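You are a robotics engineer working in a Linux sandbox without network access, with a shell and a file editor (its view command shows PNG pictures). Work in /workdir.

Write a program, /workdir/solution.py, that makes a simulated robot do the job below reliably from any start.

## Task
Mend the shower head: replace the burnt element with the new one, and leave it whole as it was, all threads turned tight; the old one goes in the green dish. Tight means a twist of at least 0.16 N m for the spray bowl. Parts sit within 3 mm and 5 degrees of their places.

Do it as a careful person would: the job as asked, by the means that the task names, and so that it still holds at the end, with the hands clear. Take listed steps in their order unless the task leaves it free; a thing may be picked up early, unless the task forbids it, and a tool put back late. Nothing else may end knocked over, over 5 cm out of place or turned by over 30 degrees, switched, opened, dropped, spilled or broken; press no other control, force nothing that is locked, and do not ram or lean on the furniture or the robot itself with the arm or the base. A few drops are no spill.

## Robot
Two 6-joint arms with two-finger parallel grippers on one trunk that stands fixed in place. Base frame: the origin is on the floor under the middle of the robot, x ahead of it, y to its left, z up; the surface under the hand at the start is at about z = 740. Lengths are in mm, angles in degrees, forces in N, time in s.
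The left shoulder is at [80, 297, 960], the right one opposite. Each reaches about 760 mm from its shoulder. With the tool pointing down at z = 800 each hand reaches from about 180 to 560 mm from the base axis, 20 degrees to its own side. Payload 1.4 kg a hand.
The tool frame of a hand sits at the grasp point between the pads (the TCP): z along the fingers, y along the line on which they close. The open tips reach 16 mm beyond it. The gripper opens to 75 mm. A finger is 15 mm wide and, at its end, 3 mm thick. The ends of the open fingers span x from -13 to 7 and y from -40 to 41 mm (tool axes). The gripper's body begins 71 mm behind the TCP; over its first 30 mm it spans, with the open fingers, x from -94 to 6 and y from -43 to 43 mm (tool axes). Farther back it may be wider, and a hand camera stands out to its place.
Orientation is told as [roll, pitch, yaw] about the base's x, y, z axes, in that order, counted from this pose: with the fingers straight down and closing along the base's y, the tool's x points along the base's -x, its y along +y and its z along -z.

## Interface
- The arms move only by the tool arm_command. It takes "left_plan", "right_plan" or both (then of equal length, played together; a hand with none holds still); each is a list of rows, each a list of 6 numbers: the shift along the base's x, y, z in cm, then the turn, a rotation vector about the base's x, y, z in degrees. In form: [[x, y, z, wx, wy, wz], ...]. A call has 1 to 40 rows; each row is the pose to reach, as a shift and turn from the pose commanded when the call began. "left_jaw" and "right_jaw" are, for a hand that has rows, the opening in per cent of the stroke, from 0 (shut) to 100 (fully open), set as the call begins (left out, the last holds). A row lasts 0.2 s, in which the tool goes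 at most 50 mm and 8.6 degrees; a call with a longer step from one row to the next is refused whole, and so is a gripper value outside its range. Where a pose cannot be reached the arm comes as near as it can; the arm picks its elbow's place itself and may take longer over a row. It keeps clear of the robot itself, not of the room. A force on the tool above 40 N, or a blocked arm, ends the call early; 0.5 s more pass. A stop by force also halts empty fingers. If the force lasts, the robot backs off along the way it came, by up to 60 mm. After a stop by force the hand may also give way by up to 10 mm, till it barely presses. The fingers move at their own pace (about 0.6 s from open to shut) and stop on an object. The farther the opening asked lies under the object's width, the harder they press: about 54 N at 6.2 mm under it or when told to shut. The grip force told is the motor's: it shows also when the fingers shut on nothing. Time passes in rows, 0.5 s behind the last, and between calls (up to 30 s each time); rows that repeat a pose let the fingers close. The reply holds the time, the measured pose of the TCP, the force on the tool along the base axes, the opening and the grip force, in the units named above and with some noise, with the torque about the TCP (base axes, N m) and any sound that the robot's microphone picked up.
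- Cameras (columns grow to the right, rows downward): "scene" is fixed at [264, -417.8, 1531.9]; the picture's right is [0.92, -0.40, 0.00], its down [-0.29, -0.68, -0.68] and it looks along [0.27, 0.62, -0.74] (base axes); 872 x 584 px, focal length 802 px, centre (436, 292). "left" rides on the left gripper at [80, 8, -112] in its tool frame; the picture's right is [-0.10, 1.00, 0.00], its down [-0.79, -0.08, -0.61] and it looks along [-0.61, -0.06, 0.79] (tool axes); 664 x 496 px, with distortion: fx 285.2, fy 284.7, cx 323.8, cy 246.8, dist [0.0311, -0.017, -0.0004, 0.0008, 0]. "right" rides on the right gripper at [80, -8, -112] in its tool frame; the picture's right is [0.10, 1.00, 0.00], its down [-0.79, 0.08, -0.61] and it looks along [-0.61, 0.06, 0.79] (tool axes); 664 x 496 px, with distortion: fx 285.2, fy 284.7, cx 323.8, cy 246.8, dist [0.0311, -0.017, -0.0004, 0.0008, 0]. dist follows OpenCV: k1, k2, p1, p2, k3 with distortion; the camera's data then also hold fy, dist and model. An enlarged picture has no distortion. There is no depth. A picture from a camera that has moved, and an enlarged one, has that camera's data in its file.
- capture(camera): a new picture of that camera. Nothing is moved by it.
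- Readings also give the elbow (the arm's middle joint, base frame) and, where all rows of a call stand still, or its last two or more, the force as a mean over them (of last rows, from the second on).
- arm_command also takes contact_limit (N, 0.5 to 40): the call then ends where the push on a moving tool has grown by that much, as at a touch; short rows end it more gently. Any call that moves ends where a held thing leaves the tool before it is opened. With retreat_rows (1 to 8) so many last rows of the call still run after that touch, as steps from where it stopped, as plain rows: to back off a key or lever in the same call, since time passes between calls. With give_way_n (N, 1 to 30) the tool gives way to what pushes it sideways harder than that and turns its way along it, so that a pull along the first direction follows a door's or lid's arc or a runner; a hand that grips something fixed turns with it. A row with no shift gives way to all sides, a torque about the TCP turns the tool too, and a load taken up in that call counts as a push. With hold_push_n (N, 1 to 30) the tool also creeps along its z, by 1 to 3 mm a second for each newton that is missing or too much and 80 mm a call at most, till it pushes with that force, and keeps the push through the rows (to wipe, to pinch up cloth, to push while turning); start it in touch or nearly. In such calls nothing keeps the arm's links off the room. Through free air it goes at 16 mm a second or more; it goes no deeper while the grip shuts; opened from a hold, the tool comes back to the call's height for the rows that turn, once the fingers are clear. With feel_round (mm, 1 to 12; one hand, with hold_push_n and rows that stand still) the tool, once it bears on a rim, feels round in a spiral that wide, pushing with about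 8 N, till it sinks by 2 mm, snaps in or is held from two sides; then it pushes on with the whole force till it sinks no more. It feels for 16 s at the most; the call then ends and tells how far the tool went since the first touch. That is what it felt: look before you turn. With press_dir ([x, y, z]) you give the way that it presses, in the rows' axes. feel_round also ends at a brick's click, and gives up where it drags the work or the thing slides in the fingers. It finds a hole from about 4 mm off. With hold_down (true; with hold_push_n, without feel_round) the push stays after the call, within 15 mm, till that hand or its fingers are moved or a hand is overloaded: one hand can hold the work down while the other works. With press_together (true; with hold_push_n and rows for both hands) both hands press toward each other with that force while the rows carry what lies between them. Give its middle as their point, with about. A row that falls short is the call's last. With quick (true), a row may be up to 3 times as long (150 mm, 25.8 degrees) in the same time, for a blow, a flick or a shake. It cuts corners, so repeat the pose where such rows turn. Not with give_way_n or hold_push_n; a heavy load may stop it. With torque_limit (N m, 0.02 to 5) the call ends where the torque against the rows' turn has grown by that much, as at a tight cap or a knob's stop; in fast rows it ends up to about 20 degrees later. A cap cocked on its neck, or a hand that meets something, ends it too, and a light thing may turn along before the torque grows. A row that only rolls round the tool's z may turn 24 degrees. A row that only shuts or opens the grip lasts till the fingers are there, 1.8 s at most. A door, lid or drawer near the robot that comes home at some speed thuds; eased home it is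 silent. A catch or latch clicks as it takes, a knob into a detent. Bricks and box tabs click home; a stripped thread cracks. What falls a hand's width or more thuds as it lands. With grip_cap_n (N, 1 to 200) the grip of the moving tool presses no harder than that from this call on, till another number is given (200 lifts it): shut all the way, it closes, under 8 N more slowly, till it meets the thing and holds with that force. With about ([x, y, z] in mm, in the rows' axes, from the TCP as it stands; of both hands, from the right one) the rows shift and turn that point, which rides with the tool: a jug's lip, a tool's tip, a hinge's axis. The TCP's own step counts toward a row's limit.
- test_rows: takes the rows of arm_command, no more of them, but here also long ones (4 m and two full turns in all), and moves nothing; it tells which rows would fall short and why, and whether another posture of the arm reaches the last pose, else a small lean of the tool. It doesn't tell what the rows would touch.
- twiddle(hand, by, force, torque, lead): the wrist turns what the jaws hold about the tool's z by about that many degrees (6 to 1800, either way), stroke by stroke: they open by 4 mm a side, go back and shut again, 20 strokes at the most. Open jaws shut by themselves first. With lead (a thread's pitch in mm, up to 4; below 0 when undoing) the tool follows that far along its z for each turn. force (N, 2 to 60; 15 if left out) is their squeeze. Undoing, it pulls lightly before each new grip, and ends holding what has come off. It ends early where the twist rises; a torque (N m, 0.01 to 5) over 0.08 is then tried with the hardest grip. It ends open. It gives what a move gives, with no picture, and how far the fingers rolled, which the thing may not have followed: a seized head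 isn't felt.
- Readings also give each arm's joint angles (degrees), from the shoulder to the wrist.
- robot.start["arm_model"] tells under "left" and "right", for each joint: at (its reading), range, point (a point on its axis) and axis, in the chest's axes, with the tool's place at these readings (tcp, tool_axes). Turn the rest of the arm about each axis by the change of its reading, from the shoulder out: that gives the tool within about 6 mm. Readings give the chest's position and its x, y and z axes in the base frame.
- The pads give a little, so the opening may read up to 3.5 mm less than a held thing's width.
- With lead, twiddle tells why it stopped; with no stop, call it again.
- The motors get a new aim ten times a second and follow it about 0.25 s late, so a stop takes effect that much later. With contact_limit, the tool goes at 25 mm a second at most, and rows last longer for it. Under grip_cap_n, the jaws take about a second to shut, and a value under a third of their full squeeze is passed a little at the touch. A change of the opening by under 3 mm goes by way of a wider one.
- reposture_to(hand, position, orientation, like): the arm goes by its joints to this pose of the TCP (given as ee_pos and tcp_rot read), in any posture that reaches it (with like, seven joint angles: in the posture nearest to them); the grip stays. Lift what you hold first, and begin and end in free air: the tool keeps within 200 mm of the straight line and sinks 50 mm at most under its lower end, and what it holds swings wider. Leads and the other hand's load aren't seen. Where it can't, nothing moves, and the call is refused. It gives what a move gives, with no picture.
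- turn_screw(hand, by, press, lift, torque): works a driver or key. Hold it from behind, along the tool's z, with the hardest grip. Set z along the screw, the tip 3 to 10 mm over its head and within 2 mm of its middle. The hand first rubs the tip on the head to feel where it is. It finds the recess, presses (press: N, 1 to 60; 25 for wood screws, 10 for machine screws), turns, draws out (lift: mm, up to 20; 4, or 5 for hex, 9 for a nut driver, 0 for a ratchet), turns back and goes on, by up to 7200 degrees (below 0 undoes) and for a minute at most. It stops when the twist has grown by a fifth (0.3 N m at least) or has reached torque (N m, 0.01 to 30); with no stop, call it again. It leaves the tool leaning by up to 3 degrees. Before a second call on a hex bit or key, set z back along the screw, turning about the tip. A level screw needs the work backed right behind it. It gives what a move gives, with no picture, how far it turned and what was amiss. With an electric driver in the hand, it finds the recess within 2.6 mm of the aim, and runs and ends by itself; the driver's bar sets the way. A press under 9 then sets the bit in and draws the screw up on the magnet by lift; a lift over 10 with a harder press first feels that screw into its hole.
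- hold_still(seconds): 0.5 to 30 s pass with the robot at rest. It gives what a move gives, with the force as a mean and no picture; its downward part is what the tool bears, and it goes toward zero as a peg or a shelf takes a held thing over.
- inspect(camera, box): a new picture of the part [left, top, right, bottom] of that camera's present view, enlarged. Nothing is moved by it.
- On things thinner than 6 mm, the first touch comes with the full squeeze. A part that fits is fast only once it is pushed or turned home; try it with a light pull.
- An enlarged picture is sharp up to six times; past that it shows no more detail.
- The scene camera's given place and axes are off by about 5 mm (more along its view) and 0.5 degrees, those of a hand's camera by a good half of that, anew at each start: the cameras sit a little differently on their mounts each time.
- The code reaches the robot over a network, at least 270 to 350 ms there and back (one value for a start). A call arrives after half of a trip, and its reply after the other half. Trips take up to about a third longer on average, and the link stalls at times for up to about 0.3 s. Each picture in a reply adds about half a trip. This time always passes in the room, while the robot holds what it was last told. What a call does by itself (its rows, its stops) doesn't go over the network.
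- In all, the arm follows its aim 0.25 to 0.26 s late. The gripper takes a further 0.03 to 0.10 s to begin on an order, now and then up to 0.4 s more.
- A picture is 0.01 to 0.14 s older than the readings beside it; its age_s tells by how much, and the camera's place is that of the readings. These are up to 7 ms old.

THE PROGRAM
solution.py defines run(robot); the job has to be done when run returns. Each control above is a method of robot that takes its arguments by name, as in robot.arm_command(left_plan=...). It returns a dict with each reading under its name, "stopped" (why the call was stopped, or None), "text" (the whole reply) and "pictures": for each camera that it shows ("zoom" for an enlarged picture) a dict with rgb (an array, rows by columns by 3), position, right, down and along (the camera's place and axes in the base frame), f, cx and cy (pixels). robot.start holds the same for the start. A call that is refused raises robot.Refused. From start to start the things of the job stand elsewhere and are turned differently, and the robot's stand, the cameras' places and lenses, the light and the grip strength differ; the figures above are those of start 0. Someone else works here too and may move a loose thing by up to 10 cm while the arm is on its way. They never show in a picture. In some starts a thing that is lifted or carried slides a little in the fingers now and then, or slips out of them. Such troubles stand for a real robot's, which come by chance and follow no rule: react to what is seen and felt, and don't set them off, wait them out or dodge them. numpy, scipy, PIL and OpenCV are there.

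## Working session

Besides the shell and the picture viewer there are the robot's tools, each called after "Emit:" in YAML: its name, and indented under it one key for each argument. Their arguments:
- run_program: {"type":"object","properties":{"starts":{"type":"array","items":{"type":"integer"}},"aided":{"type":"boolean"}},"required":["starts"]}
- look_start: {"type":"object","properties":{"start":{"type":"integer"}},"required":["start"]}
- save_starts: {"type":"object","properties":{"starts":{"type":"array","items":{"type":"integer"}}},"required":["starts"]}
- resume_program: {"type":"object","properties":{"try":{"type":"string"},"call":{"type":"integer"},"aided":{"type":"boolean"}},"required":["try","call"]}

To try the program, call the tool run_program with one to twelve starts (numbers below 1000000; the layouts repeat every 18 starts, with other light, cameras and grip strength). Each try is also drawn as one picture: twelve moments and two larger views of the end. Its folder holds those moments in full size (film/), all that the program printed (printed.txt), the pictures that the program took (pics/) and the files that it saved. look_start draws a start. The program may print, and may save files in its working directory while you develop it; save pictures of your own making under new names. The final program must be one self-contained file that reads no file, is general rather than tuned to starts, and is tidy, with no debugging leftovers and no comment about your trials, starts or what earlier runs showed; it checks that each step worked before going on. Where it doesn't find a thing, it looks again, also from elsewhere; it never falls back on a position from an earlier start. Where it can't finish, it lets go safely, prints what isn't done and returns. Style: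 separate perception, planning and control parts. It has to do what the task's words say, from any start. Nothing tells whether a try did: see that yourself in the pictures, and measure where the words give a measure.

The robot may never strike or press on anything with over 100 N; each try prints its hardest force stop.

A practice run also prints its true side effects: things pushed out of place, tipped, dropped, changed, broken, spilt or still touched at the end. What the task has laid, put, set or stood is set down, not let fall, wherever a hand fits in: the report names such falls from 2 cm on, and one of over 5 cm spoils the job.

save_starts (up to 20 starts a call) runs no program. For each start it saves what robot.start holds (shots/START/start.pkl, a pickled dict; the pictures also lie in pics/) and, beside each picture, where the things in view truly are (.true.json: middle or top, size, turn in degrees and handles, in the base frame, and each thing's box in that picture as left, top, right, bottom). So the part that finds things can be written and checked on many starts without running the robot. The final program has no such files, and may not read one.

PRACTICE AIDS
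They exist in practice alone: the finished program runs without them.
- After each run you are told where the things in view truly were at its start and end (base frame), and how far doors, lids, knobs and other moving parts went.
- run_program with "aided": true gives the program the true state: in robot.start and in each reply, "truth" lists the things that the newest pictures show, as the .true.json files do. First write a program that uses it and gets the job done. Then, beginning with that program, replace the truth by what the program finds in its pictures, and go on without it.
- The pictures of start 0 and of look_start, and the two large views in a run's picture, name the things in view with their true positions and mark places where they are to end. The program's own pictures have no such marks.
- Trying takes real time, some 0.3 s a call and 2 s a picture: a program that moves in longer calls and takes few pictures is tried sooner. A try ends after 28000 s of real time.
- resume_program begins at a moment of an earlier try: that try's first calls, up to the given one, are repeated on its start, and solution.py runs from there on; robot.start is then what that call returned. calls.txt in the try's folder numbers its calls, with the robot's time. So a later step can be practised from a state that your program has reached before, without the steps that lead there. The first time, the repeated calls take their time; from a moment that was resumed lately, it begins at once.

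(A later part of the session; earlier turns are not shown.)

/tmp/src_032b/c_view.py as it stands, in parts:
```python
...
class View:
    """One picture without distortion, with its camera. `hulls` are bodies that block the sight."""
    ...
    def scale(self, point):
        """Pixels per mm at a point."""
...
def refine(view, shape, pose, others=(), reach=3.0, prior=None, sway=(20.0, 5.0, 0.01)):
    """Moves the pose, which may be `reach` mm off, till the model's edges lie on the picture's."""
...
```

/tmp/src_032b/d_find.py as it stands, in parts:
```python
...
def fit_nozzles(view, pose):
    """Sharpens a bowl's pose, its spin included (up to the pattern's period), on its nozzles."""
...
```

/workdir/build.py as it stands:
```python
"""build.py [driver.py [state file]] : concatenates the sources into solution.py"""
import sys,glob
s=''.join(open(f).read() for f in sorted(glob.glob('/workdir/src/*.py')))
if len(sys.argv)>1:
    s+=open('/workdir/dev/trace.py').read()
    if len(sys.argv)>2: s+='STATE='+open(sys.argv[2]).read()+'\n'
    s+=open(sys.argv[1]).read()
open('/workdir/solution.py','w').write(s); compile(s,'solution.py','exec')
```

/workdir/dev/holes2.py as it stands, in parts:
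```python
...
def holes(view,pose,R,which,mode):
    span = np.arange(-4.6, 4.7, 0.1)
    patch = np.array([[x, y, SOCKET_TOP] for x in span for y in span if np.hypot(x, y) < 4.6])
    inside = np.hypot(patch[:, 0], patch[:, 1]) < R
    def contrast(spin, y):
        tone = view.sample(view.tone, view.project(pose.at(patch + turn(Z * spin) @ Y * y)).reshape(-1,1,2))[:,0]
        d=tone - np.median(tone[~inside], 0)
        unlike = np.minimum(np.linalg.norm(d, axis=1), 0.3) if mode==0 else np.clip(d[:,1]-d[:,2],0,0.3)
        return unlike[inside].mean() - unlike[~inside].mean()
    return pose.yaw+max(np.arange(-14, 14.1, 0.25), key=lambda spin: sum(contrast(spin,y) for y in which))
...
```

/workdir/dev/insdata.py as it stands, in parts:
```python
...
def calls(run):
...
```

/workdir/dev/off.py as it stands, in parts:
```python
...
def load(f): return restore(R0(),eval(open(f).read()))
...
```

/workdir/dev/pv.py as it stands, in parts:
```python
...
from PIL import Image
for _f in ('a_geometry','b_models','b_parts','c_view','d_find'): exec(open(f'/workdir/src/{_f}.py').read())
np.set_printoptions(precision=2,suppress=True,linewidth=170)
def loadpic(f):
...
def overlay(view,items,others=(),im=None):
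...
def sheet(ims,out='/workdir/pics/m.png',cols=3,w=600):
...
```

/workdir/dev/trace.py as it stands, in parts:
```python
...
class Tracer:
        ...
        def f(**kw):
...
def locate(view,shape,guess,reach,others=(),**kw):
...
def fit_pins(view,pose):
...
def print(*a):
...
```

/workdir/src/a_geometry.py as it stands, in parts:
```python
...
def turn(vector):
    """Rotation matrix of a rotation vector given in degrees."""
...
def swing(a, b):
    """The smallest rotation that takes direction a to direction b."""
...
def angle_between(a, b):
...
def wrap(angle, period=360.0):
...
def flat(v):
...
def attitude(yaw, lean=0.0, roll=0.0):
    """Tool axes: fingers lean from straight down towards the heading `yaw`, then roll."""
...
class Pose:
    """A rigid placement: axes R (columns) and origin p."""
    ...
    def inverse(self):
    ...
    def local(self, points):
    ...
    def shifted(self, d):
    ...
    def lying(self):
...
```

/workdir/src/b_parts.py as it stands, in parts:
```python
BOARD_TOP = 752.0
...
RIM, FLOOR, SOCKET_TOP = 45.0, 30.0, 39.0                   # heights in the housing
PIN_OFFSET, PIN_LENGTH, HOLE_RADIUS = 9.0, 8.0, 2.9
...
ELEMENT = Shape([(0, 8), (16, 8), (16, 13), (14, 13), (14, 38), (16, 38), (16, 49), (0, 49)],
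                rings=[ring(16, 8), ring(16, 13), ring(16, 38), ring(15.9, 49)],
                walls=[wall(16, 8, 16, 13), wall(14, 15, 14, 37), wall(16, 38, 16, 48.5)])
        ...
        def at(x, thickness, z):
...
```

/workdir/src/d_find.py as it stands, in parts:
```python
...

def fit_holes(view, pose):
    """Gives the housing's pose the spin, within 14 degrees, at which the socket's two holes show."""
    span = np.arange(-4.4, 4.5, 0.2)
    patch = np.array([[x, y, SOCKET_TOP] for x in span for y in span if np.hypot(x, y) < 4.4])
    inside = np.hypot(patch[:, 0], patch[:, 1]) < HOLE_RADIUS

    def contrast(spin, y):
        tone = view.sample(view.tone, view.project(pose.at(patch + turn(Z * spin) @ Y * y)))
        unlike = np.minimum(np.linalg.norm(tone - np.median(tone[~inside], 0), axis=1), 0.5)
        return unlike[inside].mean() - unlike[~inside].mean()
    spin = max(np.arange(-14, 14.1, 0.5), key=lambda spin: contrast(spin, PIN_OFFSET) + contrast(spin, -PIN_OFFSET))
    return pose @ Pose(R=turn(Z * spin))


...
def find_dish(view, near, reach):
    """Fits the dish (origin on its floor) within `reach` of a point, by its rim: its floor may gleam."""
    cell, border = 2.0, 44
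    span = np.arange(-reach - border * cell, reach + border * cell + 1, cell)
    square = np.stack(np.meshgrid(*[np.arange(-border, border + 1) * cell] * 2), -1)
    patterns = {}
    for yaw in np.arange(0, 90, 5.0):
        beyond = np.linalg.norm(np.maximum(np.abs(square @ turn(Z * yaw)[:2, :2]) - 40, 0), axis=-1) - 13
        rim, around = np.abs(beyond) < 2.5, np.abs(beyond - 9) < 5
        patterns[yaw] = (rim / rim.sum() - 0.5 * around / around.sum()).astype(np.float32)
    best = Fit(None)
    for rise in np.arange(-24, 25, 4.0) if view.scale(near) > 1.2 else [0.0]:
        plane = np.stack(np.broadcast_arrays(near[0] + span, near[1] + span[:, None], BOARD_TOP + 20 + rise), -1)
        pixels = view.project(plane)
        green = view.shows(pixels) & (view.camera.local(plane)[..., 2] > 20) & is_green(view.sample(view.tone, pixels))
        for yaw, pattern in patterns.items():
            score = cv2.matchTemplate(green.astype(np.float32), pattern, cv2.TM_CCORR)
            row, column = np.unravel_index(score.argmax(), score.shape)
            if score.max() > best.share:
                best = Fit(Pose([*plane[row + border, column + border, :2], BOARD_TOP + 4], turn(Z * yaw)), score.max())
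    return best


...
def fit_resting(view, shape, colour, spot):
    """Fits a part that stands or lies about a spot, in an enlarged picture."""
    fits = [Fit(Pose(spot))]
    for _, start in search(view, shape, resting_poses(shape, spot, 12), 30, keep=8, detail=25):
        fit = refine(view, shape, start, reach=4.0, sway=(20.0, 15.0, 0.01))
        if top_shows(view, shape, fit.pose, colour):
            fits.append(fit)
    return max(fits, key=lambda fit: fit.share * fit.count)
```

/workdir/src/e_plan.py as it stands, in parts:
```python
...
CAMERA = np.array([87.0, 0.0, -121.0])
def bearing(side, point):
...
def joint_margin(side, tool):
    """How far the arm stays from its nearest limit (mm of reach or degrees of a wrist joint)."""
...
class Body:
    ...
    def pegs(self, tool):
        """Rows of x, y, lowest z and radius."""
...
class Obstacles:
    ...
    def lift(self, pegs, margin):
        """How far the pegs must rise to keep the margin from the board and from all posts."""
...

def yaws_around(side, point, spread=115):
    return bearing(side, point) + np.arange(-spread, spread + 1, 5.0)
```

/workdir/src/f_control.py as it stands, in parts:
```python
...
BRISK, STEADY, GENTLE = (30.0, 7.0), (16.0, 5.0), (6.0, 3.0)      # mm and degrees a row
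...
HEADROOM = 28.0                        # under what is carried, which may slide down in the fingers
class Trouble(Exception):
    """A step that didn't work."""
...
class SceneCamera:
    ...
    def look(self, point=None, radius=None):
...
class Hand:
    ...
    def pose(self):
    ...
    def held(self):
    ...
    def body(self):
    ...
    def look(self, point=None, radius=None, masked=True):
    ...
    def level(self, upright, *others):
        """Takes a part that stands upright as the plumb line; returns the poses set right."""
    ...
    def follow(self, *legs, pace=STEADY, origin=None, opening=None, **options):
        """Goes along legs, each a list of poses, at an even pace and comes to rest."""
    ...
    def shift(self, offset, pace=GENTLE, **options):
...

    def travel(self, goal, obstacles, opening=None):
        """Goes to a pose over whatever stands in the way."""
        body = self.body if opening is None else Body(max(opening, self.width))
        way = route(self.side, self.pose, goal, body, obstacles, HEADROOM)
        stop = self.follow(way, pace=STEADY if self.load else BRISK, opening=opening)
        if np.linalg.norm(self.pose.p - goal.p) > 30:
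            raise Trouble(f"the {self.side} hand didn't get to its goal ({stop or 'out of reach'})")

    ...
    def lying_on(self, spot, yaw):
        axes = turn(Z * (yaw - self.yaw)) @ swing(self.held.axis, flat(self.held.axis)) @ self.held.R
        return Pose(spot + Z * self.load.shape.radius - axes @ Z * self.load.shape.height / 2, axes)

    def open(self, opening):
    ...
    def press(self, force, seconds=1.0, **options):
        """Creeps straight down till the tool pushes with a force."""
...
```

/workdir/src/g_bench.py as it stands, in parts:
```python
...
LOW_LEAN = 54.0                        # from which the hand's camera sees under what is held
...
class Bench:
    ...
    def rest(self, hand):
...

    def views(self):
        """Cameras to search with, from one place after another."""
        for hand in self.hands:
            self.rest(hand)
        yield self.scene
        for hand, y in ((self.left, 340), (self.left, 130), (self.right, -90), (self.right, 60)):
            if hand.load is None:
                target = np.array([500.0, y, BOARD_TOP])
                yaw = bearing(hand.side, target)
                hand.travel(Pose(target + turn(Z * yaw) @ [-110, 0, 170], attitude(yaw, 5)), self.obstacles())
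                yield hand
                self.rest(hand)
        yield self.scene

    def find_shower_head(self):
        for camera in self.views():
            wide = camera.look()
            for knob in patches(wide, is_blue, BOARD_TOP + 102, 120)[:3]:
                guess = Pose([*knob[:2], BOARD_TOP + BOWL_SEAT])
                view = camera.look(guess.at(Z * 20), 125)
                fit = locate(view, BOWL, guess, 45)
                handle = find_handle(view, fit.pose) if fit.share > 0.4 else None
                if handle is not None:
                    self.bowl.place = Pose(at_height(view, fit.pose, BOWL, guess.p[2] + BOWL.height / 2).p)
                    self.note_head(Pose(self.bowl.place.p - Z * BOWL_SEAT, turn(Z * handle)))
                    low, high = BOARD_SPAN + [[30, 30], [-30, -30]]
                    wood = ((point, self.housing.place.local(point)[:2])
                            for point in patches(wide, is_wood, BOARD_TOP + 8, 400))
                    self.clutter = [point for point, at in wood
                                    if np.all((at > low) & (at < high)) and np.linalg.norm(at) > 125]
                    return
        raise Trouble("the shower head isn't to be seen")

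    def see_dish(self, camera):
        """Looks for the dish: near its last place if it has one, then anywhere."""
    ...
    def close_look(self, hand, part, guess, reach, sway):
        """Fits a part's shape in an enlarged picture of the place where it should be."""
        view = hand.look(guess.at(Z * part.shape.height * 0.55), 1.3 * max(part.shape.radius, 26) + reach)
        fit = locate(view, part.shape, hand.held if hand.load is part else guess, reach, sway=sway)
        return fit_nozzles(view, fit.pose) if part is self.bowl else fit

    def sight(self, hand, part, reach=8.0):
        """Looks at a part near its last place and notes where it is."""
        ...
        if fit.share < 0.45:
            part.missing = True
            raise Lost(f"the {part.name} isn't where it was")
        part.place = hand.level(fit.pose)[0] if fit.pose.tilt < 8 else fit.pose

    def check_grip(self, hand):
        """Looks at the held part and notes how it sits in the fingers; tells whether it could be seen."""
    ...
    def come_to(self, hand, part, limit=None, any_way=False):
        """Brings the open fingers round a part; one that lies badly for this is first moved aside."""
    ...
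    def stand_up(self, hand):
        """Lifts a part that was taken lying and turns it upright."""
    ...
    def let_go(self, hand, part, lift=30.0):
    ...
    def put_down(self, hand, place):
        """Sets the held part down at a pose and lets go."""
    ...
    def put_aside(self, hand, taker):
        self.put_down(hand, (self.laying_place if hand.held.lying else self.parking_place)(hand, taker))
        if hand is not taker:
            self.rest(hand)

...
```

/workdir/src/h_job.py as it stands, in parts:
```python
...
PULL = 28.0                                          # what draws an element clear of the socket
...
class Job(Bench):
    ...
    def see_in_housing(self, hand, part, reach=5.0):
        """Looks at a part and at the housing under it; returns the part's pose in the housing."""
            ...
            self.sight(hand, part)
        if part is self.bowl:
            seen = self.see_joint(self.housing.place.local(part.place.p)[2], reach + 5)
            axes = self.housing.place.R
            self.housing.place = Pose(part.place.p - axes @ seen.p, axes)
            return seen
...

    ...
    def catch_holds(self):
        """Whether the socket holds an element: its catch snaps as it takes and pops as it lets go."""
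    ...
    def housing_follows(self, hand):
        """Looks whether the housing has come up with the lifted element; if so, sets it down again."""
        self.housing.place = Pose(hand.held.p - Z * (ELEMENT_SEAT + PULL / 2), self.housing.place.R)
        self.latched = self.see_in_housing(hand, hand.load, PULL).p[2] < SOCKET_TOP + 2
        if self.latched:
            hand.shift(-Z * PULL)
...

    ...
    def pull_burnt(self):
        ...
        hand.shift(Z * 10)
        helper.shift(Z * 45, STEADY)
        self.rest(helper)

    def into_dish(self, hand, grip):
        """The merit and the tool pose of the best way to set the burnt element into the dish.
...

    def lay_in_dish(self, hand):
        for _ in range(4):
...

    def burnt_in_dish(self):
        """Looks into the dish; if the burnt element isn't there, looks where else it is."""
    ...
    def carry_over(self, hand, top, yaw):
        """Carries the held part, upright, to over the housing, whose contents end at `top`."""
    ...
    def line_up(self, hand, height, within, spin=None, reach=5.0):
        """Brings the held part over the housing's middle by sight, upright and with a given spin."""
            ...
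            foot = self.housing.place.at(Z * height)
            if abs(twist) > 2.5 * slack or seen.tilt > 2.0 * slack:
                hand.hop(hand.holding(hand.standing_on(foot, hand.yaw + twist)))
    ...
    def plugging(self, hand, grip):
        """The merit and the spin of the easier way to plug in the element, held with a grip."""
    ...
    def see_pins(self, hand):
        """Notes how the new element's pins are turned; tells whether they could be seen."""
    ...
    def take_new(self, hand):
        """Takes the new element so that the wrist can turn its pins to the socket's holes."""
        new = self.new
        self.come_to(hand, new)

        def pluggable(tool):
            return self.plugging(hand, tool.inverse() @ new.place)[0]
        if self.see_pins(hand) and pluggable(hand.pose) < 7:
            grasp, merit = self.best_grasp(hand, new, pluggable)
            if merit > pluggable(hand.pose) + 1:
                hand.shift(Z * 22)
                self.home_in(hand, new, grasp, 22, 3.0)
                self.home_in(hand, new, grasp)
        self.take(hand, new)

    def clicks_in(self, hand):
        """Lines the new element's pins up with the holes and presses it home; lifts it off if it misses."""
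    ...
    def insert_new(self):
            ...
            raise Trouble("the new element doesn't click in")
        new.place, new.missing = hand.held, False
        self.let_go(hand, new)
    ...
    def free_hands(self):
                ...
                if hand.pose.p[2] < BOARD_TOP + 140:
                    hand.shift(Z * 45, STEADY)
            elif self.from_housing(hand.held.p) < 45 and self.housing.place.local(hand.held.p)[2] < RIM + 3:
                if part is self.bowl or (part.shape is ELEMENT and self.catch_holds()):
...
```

View /workdir/pics/m.png

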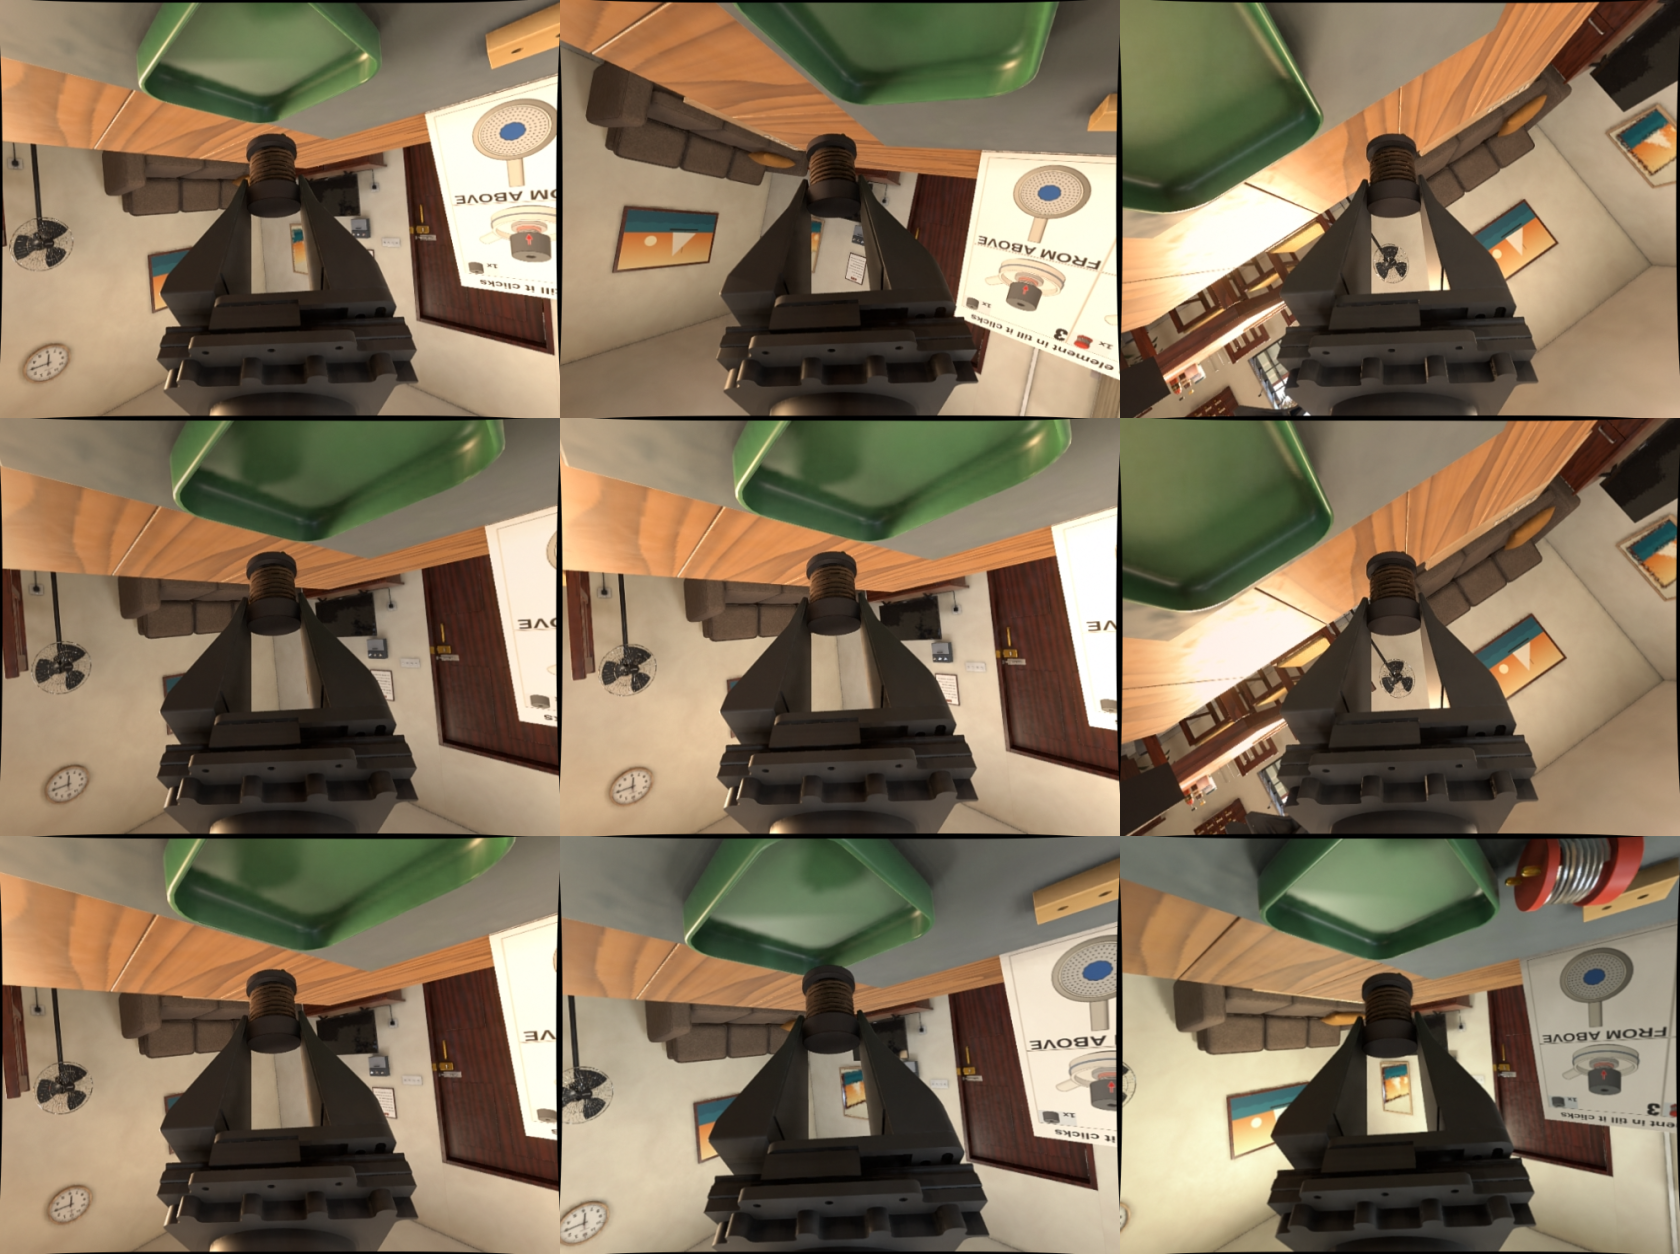

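```bash
cd /workdir; cp -r src /tmp/src_034; cat /tmp/sub.py; python - <<'E'
exec(open('/tmp/sub.py').read())
import os; os.chdir('/workdir')
def sub(f,a,b):
    s=open(f).read(); assert s.count(a)==1,(f,a,s.count(a)); open(f,'w').write(s.replace(a,b))
def between(f,a,b,new):
    s=open(f).read(); i=s.index(a); j=s.index(b,i); open(f,'w').write(s[:i]+new+s[j:])
D,E_,F,G,H=('src/'+n+'.py' for n in ('d_find','e_plan','f_control','g_bench','h_job'))
sub(D,'''def fit_holes(view, pose):''','''def right_way_round(view, pose):
    """A lying element's pose, turned end for end if its pins show at the other end."""
    turned = refine(view, ELEMENT, pose @ Pose(Z * (PIN_LENGTH + ELEMENT.height), turn(X * 180))).pose
    return max((pose, turned), key=lambda trial: fit_pins(view, trial).count)


def fit_holes(view, pose):''')
sub(D,'''    span = np.arange(-4.4, 4.5, 0.2)
    patch = np.array([[x, y, SOCKET_TOP] for x in span for y in span if np.hypot(x, y) < 4.4])''','''    span = np.arange(-4.6, 4.7, 0.1)
    patch = np.array([[x, y, SOCKET_TOP] for x in span for y in span if np.hypot(x, y) < 4.6])''')
sub(D,"np.median(tone[~inside], 0), axis=1), 0.5)","np.median(tone[~inside], 0), axis=1), 0.3)")
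sub(D,"np.arange(-24, 25, 4.0) if view.scale(near) > 1.2 else [0.0]","np.arange(-36, 37, 4.0) if np.linalg.norm(near - view.camera.p) < 500 else [0.0]")
sub(D,'''    return max(fits, key=lambda fit: fit.share * fit.count)''','''    best = max(fits, key=lambda fit: fit.share * fit.count)
    if shape is ELEMENT and best.pose.lying:
        best.pose = right_way_round(view, best.pose)
    return best''')
sub(E_,'''def yaws_around(''','''def viewpoint(side, point, distance):
    """The tool pose from which the camera looks down on a point, past the fingers, as steeply as it can."""
    yaw, tools = bearing(side, point), []
    for lean in range(10, 51, 5):
        axes = attitude(yaw, lean)
        tools.append(Pose(point - axes @ (CAMERA + distance * turn(-Y * 12) @ Z), axes))
    return max(tools, key=lambda tool: min(joint_margin(side, tool), 15))


def yaws_around(''')
sub(F,'''    def travel(self, goal''','''    def back_off(self):
        """Lifts the empty fingers off whatever they touch, then draws them back."""
        lifted = self.pose.shifted(Z * 45)
        self.follow([lifted], [lifted.shifted(-70 * lifted.axis)])

    def travel(self, goal''')
sub(F,'''        axes = turn(Z * (yaw - self.yaw)) @ swing(self.held.axis, flat(self.held.axis)) @ self.held.R
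''','''        """The load's pose when it lies on a spot; an upright one is tipped away from the hand."""
        top = flat(self.held.axis) if self.held.lying else turn(Z * self.yaw) @ X
        axes = turn(Z * (yaw - self.yaw)) @ swing(self.held.axis, top) @ self.held.R
''')
between(G,"    def views(self):","    def find_shower_head",'''    def hover(self, hand, point, distance):
        """Brings a hand's camera to where it looks down on a point."""
        goal, obstacles = viewpoint(hand.side, point, distance), self.obstacles()
        hand.travel(goal.shifted(Z * max(obstacles.lift(hand.body.pegs(goal), HEADROOM), 0)), obstacles)

    def views(self):
        """Cameras to search with, from one place after another."""
        for hand in self.hands:
            self.rest(hand)
        yield self.scene
        for hand, y in ((self.left, 340), (self.left, 130), (self.right, -90), (self.right, 60)):
            if hand.load is None:
                self.hover(hand, np.array([470.0, y, BOARD_TOP]), 340)
                yield hand
                self.rest(hand)
        yield self.scene

''')
sub(G,'''        self.put_down(hand, (self.laying_place if hand.held.lying else self.parking_place)(hand, taker))
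''','''        """Stands the load aside, or lays it there if it is an element or was taken lying."""
        laid = hand.held.lying or hand.load.shape is ELEMENT
        self.put_down(hand, (self.laying_place if laid else self.parking_place)(hand, taker))
''')
sub(H,'''        helper.shift(Z * 45, STEADY)
''','''        helper.back_off()
''')
sub(H,'''                    hand.shift(Z * 45, STEADY)
            elif''','''                    hand.back_off()
            elif''')
sub(H,'''        self.latched = self.see_in_housing(hand, hand.load, PULL).p[2] < SOCKET_TOP + 2
''','''        seen = self.see_in_housing(hand, hand.load, PULL).p
        self.latched = seen[2] < SOCKET_TOP + 2 and np.hypot(*seen[:2]) < 8
''')
between(H,"    def lay_in_dish(self","    def burnt_in_dish",'''    def get_over_dish(self, hand):
        """Finds the dish with the hand's own camera."""
        for _ in range(4):
            aimed = self.dish
            self.hover(hand, aimed.p, 250)
            if not self.see_dish(hand):
                self.see_dish(self.scene)
            elif np.linalg.norm(self.dish.p - aimed.p) < 45:
                return
        raise Trouble("the green dish isn't to be seen")

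    def lay_in_dish(self, hand):
        self.get_over_dish(hand)
        self.check_grip(hand)
        merit, tool = self.into_dish(hand, hand.grip)
        if merit < 0:
            self.put_aside(hand, self.left if hand is self.right else self.right)
            raise Trouble("the dish is out of this hand's reach")
        hand.travel(tool.shifted(Z * 24), self.obstacles())
        hand.press(2, 3.6)
        self.burnt.place = hand.held
        self.let_go(hand, self.burnt, 50)

''')
sub(H,"if abs(twist) > 2.5 * slack or","if abs(twist) > 1.2 * slack or")
sub(H,'''        self.come_to(hand, new)

        def pluggable(tool):
            return self.plugging(hand, tool.inverse() @ new.place)[0]
        if self.see_pins(hand) and pluggable(hand.pose) < 7:
''','''        self.come_to(hand, new)

        def pluggable(tool):
            return self.plugging(hand, tool.inverse() @ new.place)[0]
        if new.place.lying:
            believed, new.place = new.place, right_way_round(hand.look(new.middle, 45), new.place)
            if new.place.axis @ believed.axis < 0:
                raise Trouble("the new element lies the other way round")
        if self.see_pins(hand) and pluggable(hand.pose) < 7:
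''')
between(H,"    def clicks_in(self","        new.place, new.missing = hand.held, False",'''    def clicks_in(self, hand, twist):
        """Lowers the new element's pins onto the holes, and presses it home if they go in."""
        self.line_up(hand, SOCKET_TOP + 3, 0.7, self.plugging(hand, hand.grip)[1] + twist)
        hand.shift(-Z * 7)
        hand.press(4, 1.6)
        if self.catch_holds():
            return True
        if self.see_in_housing(hand, self.new).p[2] > SOCKET_TOP - 3.2:
            hand.shift(Z * 10)
            return False
        hand.press(7, 2.0)
        if self.catch_holds():
            return True
        hand.shift(Z * PULL)
        return self.housing_follows(hand)

    def take_afresh(self, hand):
        self.put_aside(hand, hand)
        raise Trouble("the new element sits badly in the fingers")

    def insert_new(self):
        hand, new = self.left, self.new
        if self.catch_holds():
            return
        if hand.load is None:
            self.take_new(hand)
        elif not self.check_grip(hand) or angle_between(hand.grip.axis, -Z) > LOW_LEAN + 9:
            self.take_afresh(hand)
        self.stand_up(hand)
        spin = self.plugging(hand, hand.grip)[1]
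        self.carry_over(hand, RIM, hand.yaw + wrap(self.housing.place.yaw + spin - hand.held.yaw))
        self.line_up(hand, 60, 4.0, reach=30)
        if not self.see_pins(hand):
            self.take_afresh(hand)
        self.housing.place = fit_holes(hand.look(self.housing.place.at(Z * SOCKET_TOP), 28), self.housing.place)
        if not any(self.clicks_in(hand, twist) for twist in (0, -3.5, 3.5, -7, 7)):
            raise Trouble("the new element doesn't click in")
''')
E
cat > /tmp/t.py <<'E'
exec(open('/workdir/dev/insdata.py').read().split("if __name__")[0])
exec(open('/workdir/src/e_plan.py').read())
for side,p in (('left',(525,-125)),('left',(376,-3)),('left',(372,105)),('left',(470,340)),('left',(470,130)),('right',(525,-225)),('right',(470,60))):
  for d in (250,340):
    t=viewpoint(side,np.array([*p,756.]),d); cam=t@Pose([80,8,-112],np.array([[-0.10, 1.00, 0.00],[-0.79, -0.08, -0.61],[-0.61, -0.06, 0.79]]).T)
    q=cam.local([*p,756.])
    print(side,p,d,t.p,round(angle_between(t.axis,-Z)),round(joint_margin(side,t)),'px',q[:2]/q[2]*285+[324,247],'elev',round(90-angle_between(cam.p-[*p,756],Z)))
L,P=calls('034_start42')
for n,p,ax in ((152,[588.9,97.6,760.1],[-34.2,-46,.7]),(175,[473.9,165.3,764.7],[-34.8,-45.5,1.1]),(154,[587.2,95,780.3],[-33.7,-46.2,-2.8])):
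    v=View(loadpic(P[n])); f=locate(v,ELEMENT,Pose(p,swing(Z,ax)),25); t=time.time(); r=right_way_round(v,f.pose); print(n,f.share,f.pose.axis,r.axis,fit_pins(v,r).count,fit_pins(v,r).share,time.time()-t)
E
python /tmp/t.py
```

```text
def sub(f,a,b,n=1):
    f='/workdir/src/'+f if '/' not in f else f
    s=open(f).read(); assert s.count(a)>=1,(f,a); open(f,'w').write(s.replace(a,b) if n==0 else s.replace(a,b,n))
def between(f,a,b,new):
    f='/workdir/src/'+f if '/' not in f else f
    s=open(f).read(); i=s.index(a); k=s.index(b,i); open(f,'w').write(s[:i]+new+s[k:])
left (525, -125) 250 [493.87 -96.55 877.28] 35 30 px [319.34 103.82] elev 44
left (525, -125) 340 [457.34 -63.16 947.38] 30 29 px [322.42 105.52] elev 49
left (376, -3) 250 [385.41 -12.02 883.74] 10 24 px [319.34 103.82] elev 69
left (376, -3) 340 [347.85  23.99 964.58] 15 22 px [322.42 105.52] elev 64
left (372, 105) 250 [383.06  98.09 883.74] 10 34 px [319.34 103.82] elev 69
left (372, 105) 340 [354.47 115.96 967.19] 10 18 px [322.42 105.52] elev 69
left (470, 340) 250 [482.98 341.27 883.74] 10 28 px [319.34 103.82] elev 69
left (470, 340) 340 [431.18 336.21 964.58] 15 24 px [322.42 105.52] elev 64
left (470, 130) 250 [482.04 125.01 883.74] 10 22 px [319.34 103.82] elev 69
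left (470, 130) 340 [433.97 144.94 964.58] 15 21 px [322.42 105.52] elev 64
right (525, -225) 250 [ 537.87 -222.92  883.74] 10 15 px [319.34 103.82] elev 69
right (525, -225) 340 [ 486.49 -231.21  964.58] 15 18 px [322.42 105.52] elev 64
right (470, 60) 250 [454.62  46.5  882.76] 25 38 px [319.34 103.82] elev 54
right (470, 60) 340 [427.14  22.37 960.39] 20 17 px [322.42 105.52] elev 59
152 0.6191263794898987 [-0.6  -0.8   0.01] [ 0.6  0.8 -0. ] 282.7882 0.25556192 0.9924099445343018
175 0.49593639373779297 [-0.61 -0.8   0.02] [-0.61 -0.8   0.02] 0 0.0 1.461059808731079
154 0.5247301459312439 [-0.59 -0.81 -0.05] [-0.59 -0.81 -0.05] 0 0.0 1.3433125019073486
```

```bash
cd /workdir; cat > /tmp/t.py <<'E'
exec(open('/workdir/dev/insdata.py').read().split("if __name__")[0])
L,P=calls('034_start42'); ims=[]
for n,p,ax in ((152,[588.9,97.6,760.1],[-34.2,-46,.7]),(175,[473.9,165.3,764.7],[-34.8,-45.5,1.1]),(173,[473.9,165.3,764.7],[-34.8,-45.5,1.1]),(154,[587.2,95,780.3],[-33.7,-46.2,-2.8])):
    v=View(loadpic(P[n])); f=locate(v,ELEMENT,Pose(p,swing(Z,ax)),25)
    g=refine(v, ELEMENT, f.pose @ Pose(Z * (PIN_LENGTH + ELEMENT.height), turn(X * 180)))
    g2=locate(v, ELEMENT, f.pose @ Pose(Z * (PIN_LENGTH + ELEMENT.height), turn(X * 180)),5)
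    print(n,f.share,g.share,g2.share,fit_pins(v,g.pose).count,fit_pins(v,g2.pose).count,fit_pins(v,g2.pose).share)
    rgb = cv2.GaussianBlur(v.rgb.astype(np.float32), (0, 0), 0.9)
    brass = np.clip(((rgb[..., 1] - rgb[..., 2]) / (rgb[..., 1] + 8) - 0.5) / 0.12, -1, 1)
    ims+=[overlay(v,[(ELEMENT,f.pose)]),overlay(v,[(ELEMENT,g.pose)]),np.dstack([(brass*127+127).astype(np.uint8)]*3)]
L,P=calls('034_start44'); v=View(loadpic(P[157])); ims.append(v.rgb)
rgb = cv2.GaussianBlur(v.rgb.astype(np.float32), (0, 0), 0.9)
brass = np.clip(((rgb[..., 1] - rgb[..., 2]) / (rgb[..., 1] + 8) - 0.5) / 0.12, -1, 1); ims.append(np.dstack([(brass*127+127).astype(np.uint8)]*3))
sheet(ims,cols=3,w=420)
E
python /tmp/t.py
```

```text
152 0.6191263794898987 0.8724976778030396 0.87367844581604 282.7882 282.45624 0.25527215
175 0.49593639373779297 0.6245477795600891 0.6264865398406982 0 0 0.0
173 0.5645672082901001 0.9121854305267334 0.9086989760398865 685.1345 685.3898 0.52976835
154 0.5247301459312439 0.7831816077232361 0.7831928133964539 0 0 0.0
```

View /workdir/pics/m.png

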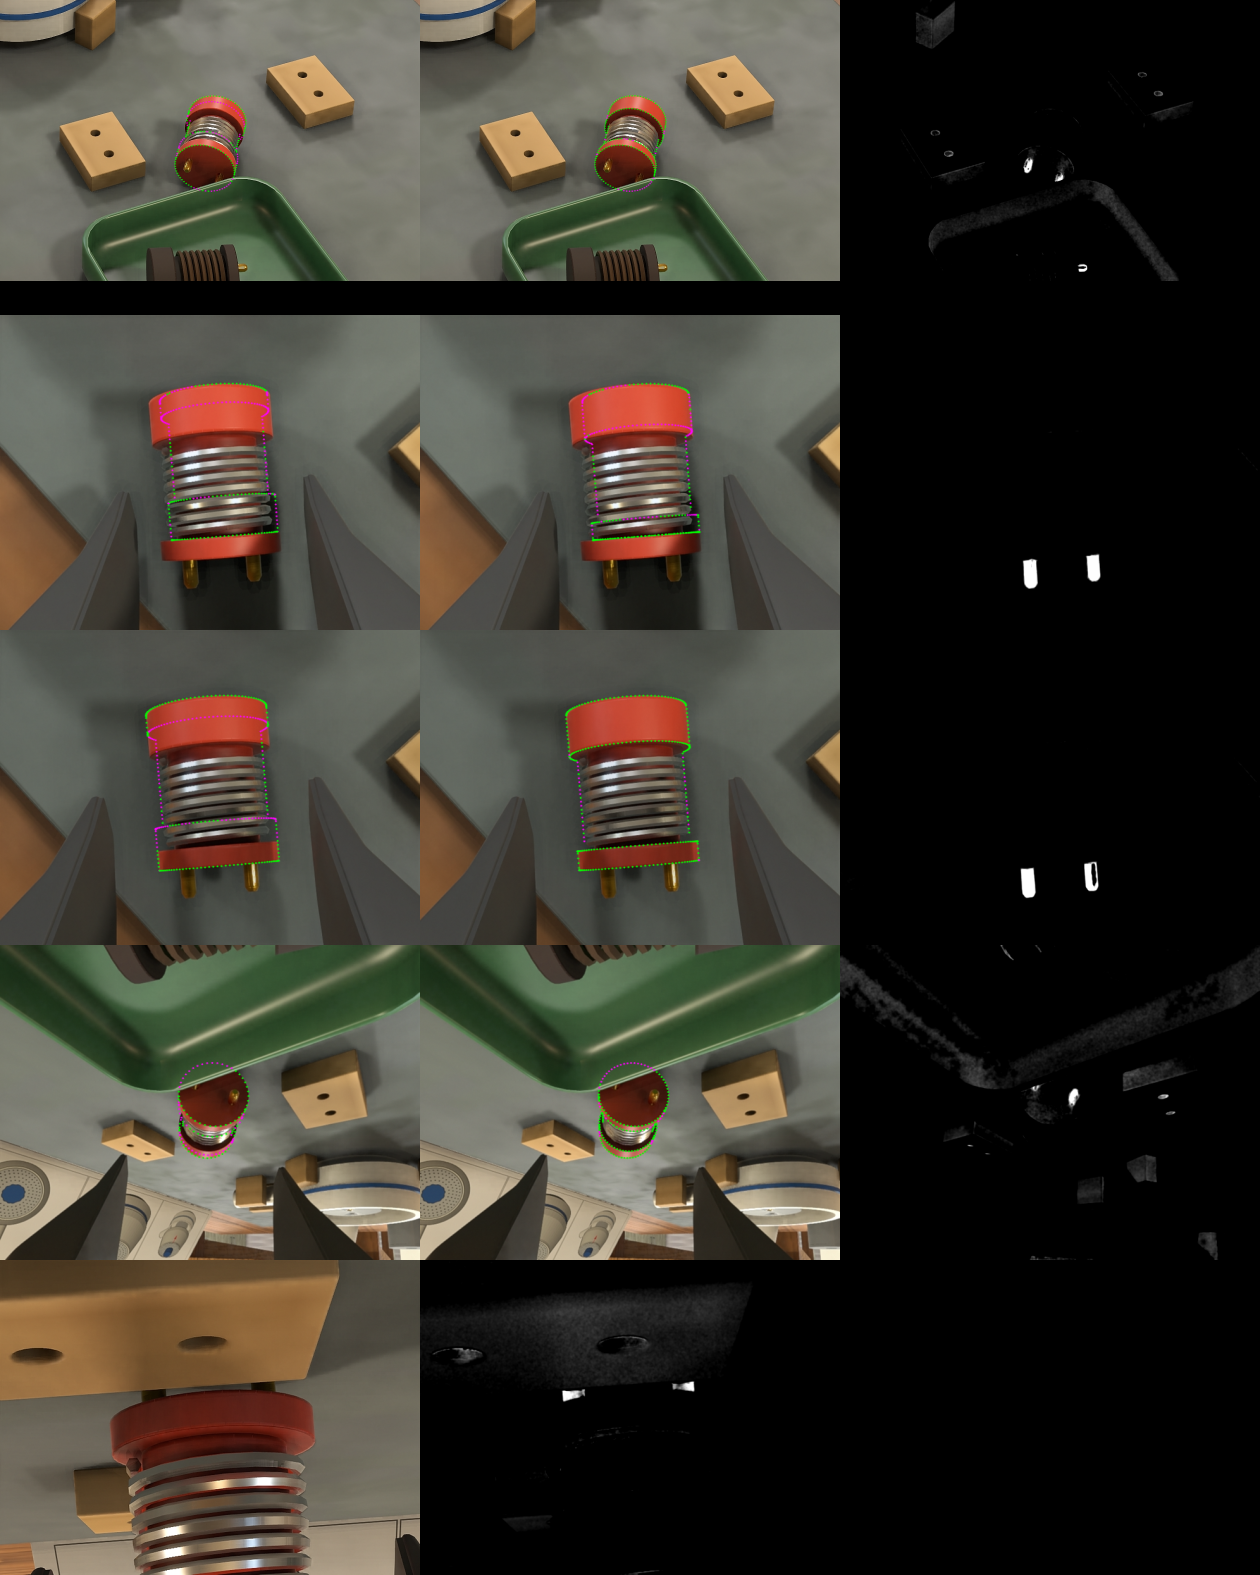

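```bash
cd /workdir; cat > /tmp/sub.py <<'E'
def _f(f): return f if '/' in f else '/workdir/src/'+{'a':'a_geometry','b':'b_models','p':'b_parts','c':'c_view','d':'d_find','e':'e_plan','f':'f_control','g':'g_bench','h':'h_job'}[f]+'.py'
def sub(f,a,b):
    f=_f(f); s=open(f).read(); assert s.count(a)==1,(f,a,s.count(a)); open(f,'w').write(s.replace(a,b))
def between(f,a,b,new):
    f=_f(f); s=open(f).read(); i=s.index(a); k=s.index(b,i); open(f,'w').write(s[:i]+new+s[k:])
E
python - <<'E'
exec(open('/tmp/sub.py').read())
between('d','def right_way_round','def fit_holes','''def right_way_round(view, shape, fit):
    """The fit of a lying part, turned end for end if that suits the picture clearly better."""
    if not fit.pose.lying:
        return fit
    turned = refine(view, shape, fit.pose @ Pose(Z * (shape.profile[0, 1] + shape.height), turn(X * 180)))
    return turned if turned.share > fit.share + 0.08 else fit


''')
between('d','    best = max(fits, key=lambda fit: fit.share * fit.count)','    return best','')
s=open(_f('d')).read(); i=s.rindex('    return best'); open(_f('d'),'w').write(s[:i]+'    return right_way_round(view, shape, max(fits, key=lambda fit: fit.share * fit.count))\n')
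between('h','        if new.place.lying:\n            believed','        if self.see_pins(hand) and plug','')
sub('g','''        return fit_nozzles(view, fit.pose) if part is self.bowl else fit
''','''        if part is self.bowl:
            return fit_nozzles(view, fit.pose)
        return fit if hand.load is part else right_way_round(view, part.shape, fit)
''')
sub('g','''        part.place = hand.level(fit.pose)[0] if fit.pose.tilt < 8 else fit.pose
''','''        believed, part.place = part.place, hand.level(fit.pose)[0] if fit.pose.tilt < 8 else fit.pose
        if part.place.axis @ believed.axis < 0:
            raise Trouble(f"the {part.name} lies the other way round")
''')
E
tail -14 src/d_find.py; python build.py dev/full.py runs/034_start39/state_discard_burnt.txt
```

```text
                    found.append((score, middle - Z * shape.height / 2))
    found.sort(key=lambda item: -item[0])
    return [spot for k, (_, spot) in enumerate(found)
            if all(np.linalg.norm(spot - better) > shape.radius for _, better in found[:k])]


def fit_resting(view, shape, colour, spot):
    """Fits a part that stands or lies about a spot, in an enlarged picture."""
    fits = [Fit(Pose(spot))]
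    for _, start in search(view, shape, resting_poses(shape, spot, 12), 30, keep=8, detail=25):
        fit = refine(view, shape, start, reach=4.0, sway=(20.0, 15.0, 0.01))
        if top_shows(view, shape, fit.pose, colour):
            fits.append(fit)
    return right_way_round(view, shape, max(fits, key=lambda fit: fit.share * fit.count))
```

Emit:
resume_program:
  try: "034_start39"
  call: 154
  aided: true

```text
start 39: the program ran to its end; ended at 1419 s after 347 calls; force stops 0; side effects: none; picture: runs/036_start39/film.png
truly, at the start (base frame, mm): new element middle [430.0, -50.0, 776.0], turned 61.0 degrees; spray bowl middle [525.0, 90.0, 824.0], turned -90.0 degrees; scrap dish top [516.0, -159.0, 756.0], turned 150.0 degrees; green dish middle [516.0, -159.0, 763.0], turned 150.0 degrees; shower housing middle [557.0, 90.0, 774.0], turned -90.0 degrees; shower work board middle [585.0, 90.0, 761.0], turned -90.0 degrees
truly, at the end (base frame, mm): spray bowl middle [526.0, 91.0, 831.0], turned 15.0 degrees; burnt element middle [507.0, -167.0, 772.0], turned -103.0 degrees; scrap dish top [516.0, -159.0, 756.0], turned 150.0 degrees
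241 Trouble: the new element doesn't click in
249 Trouble: the new element sits badly in the fingers
359 Trouble: the spray bowl isn't where it was
381 Trouble: the spray bowl isn't to be seen
401 Trouble: the spray bowl isn't to be seen
421 Trouble: the spray bowl isn't to be seen
441 Trouble: the spray bowl isn't to be seen
461 Trouble: the spray bowl isn't to be seen
481 Trouble: the spray bowl isn't to be seen
501 Trouble: the spray bowl isn't to be seen
501 GAVE UP
```

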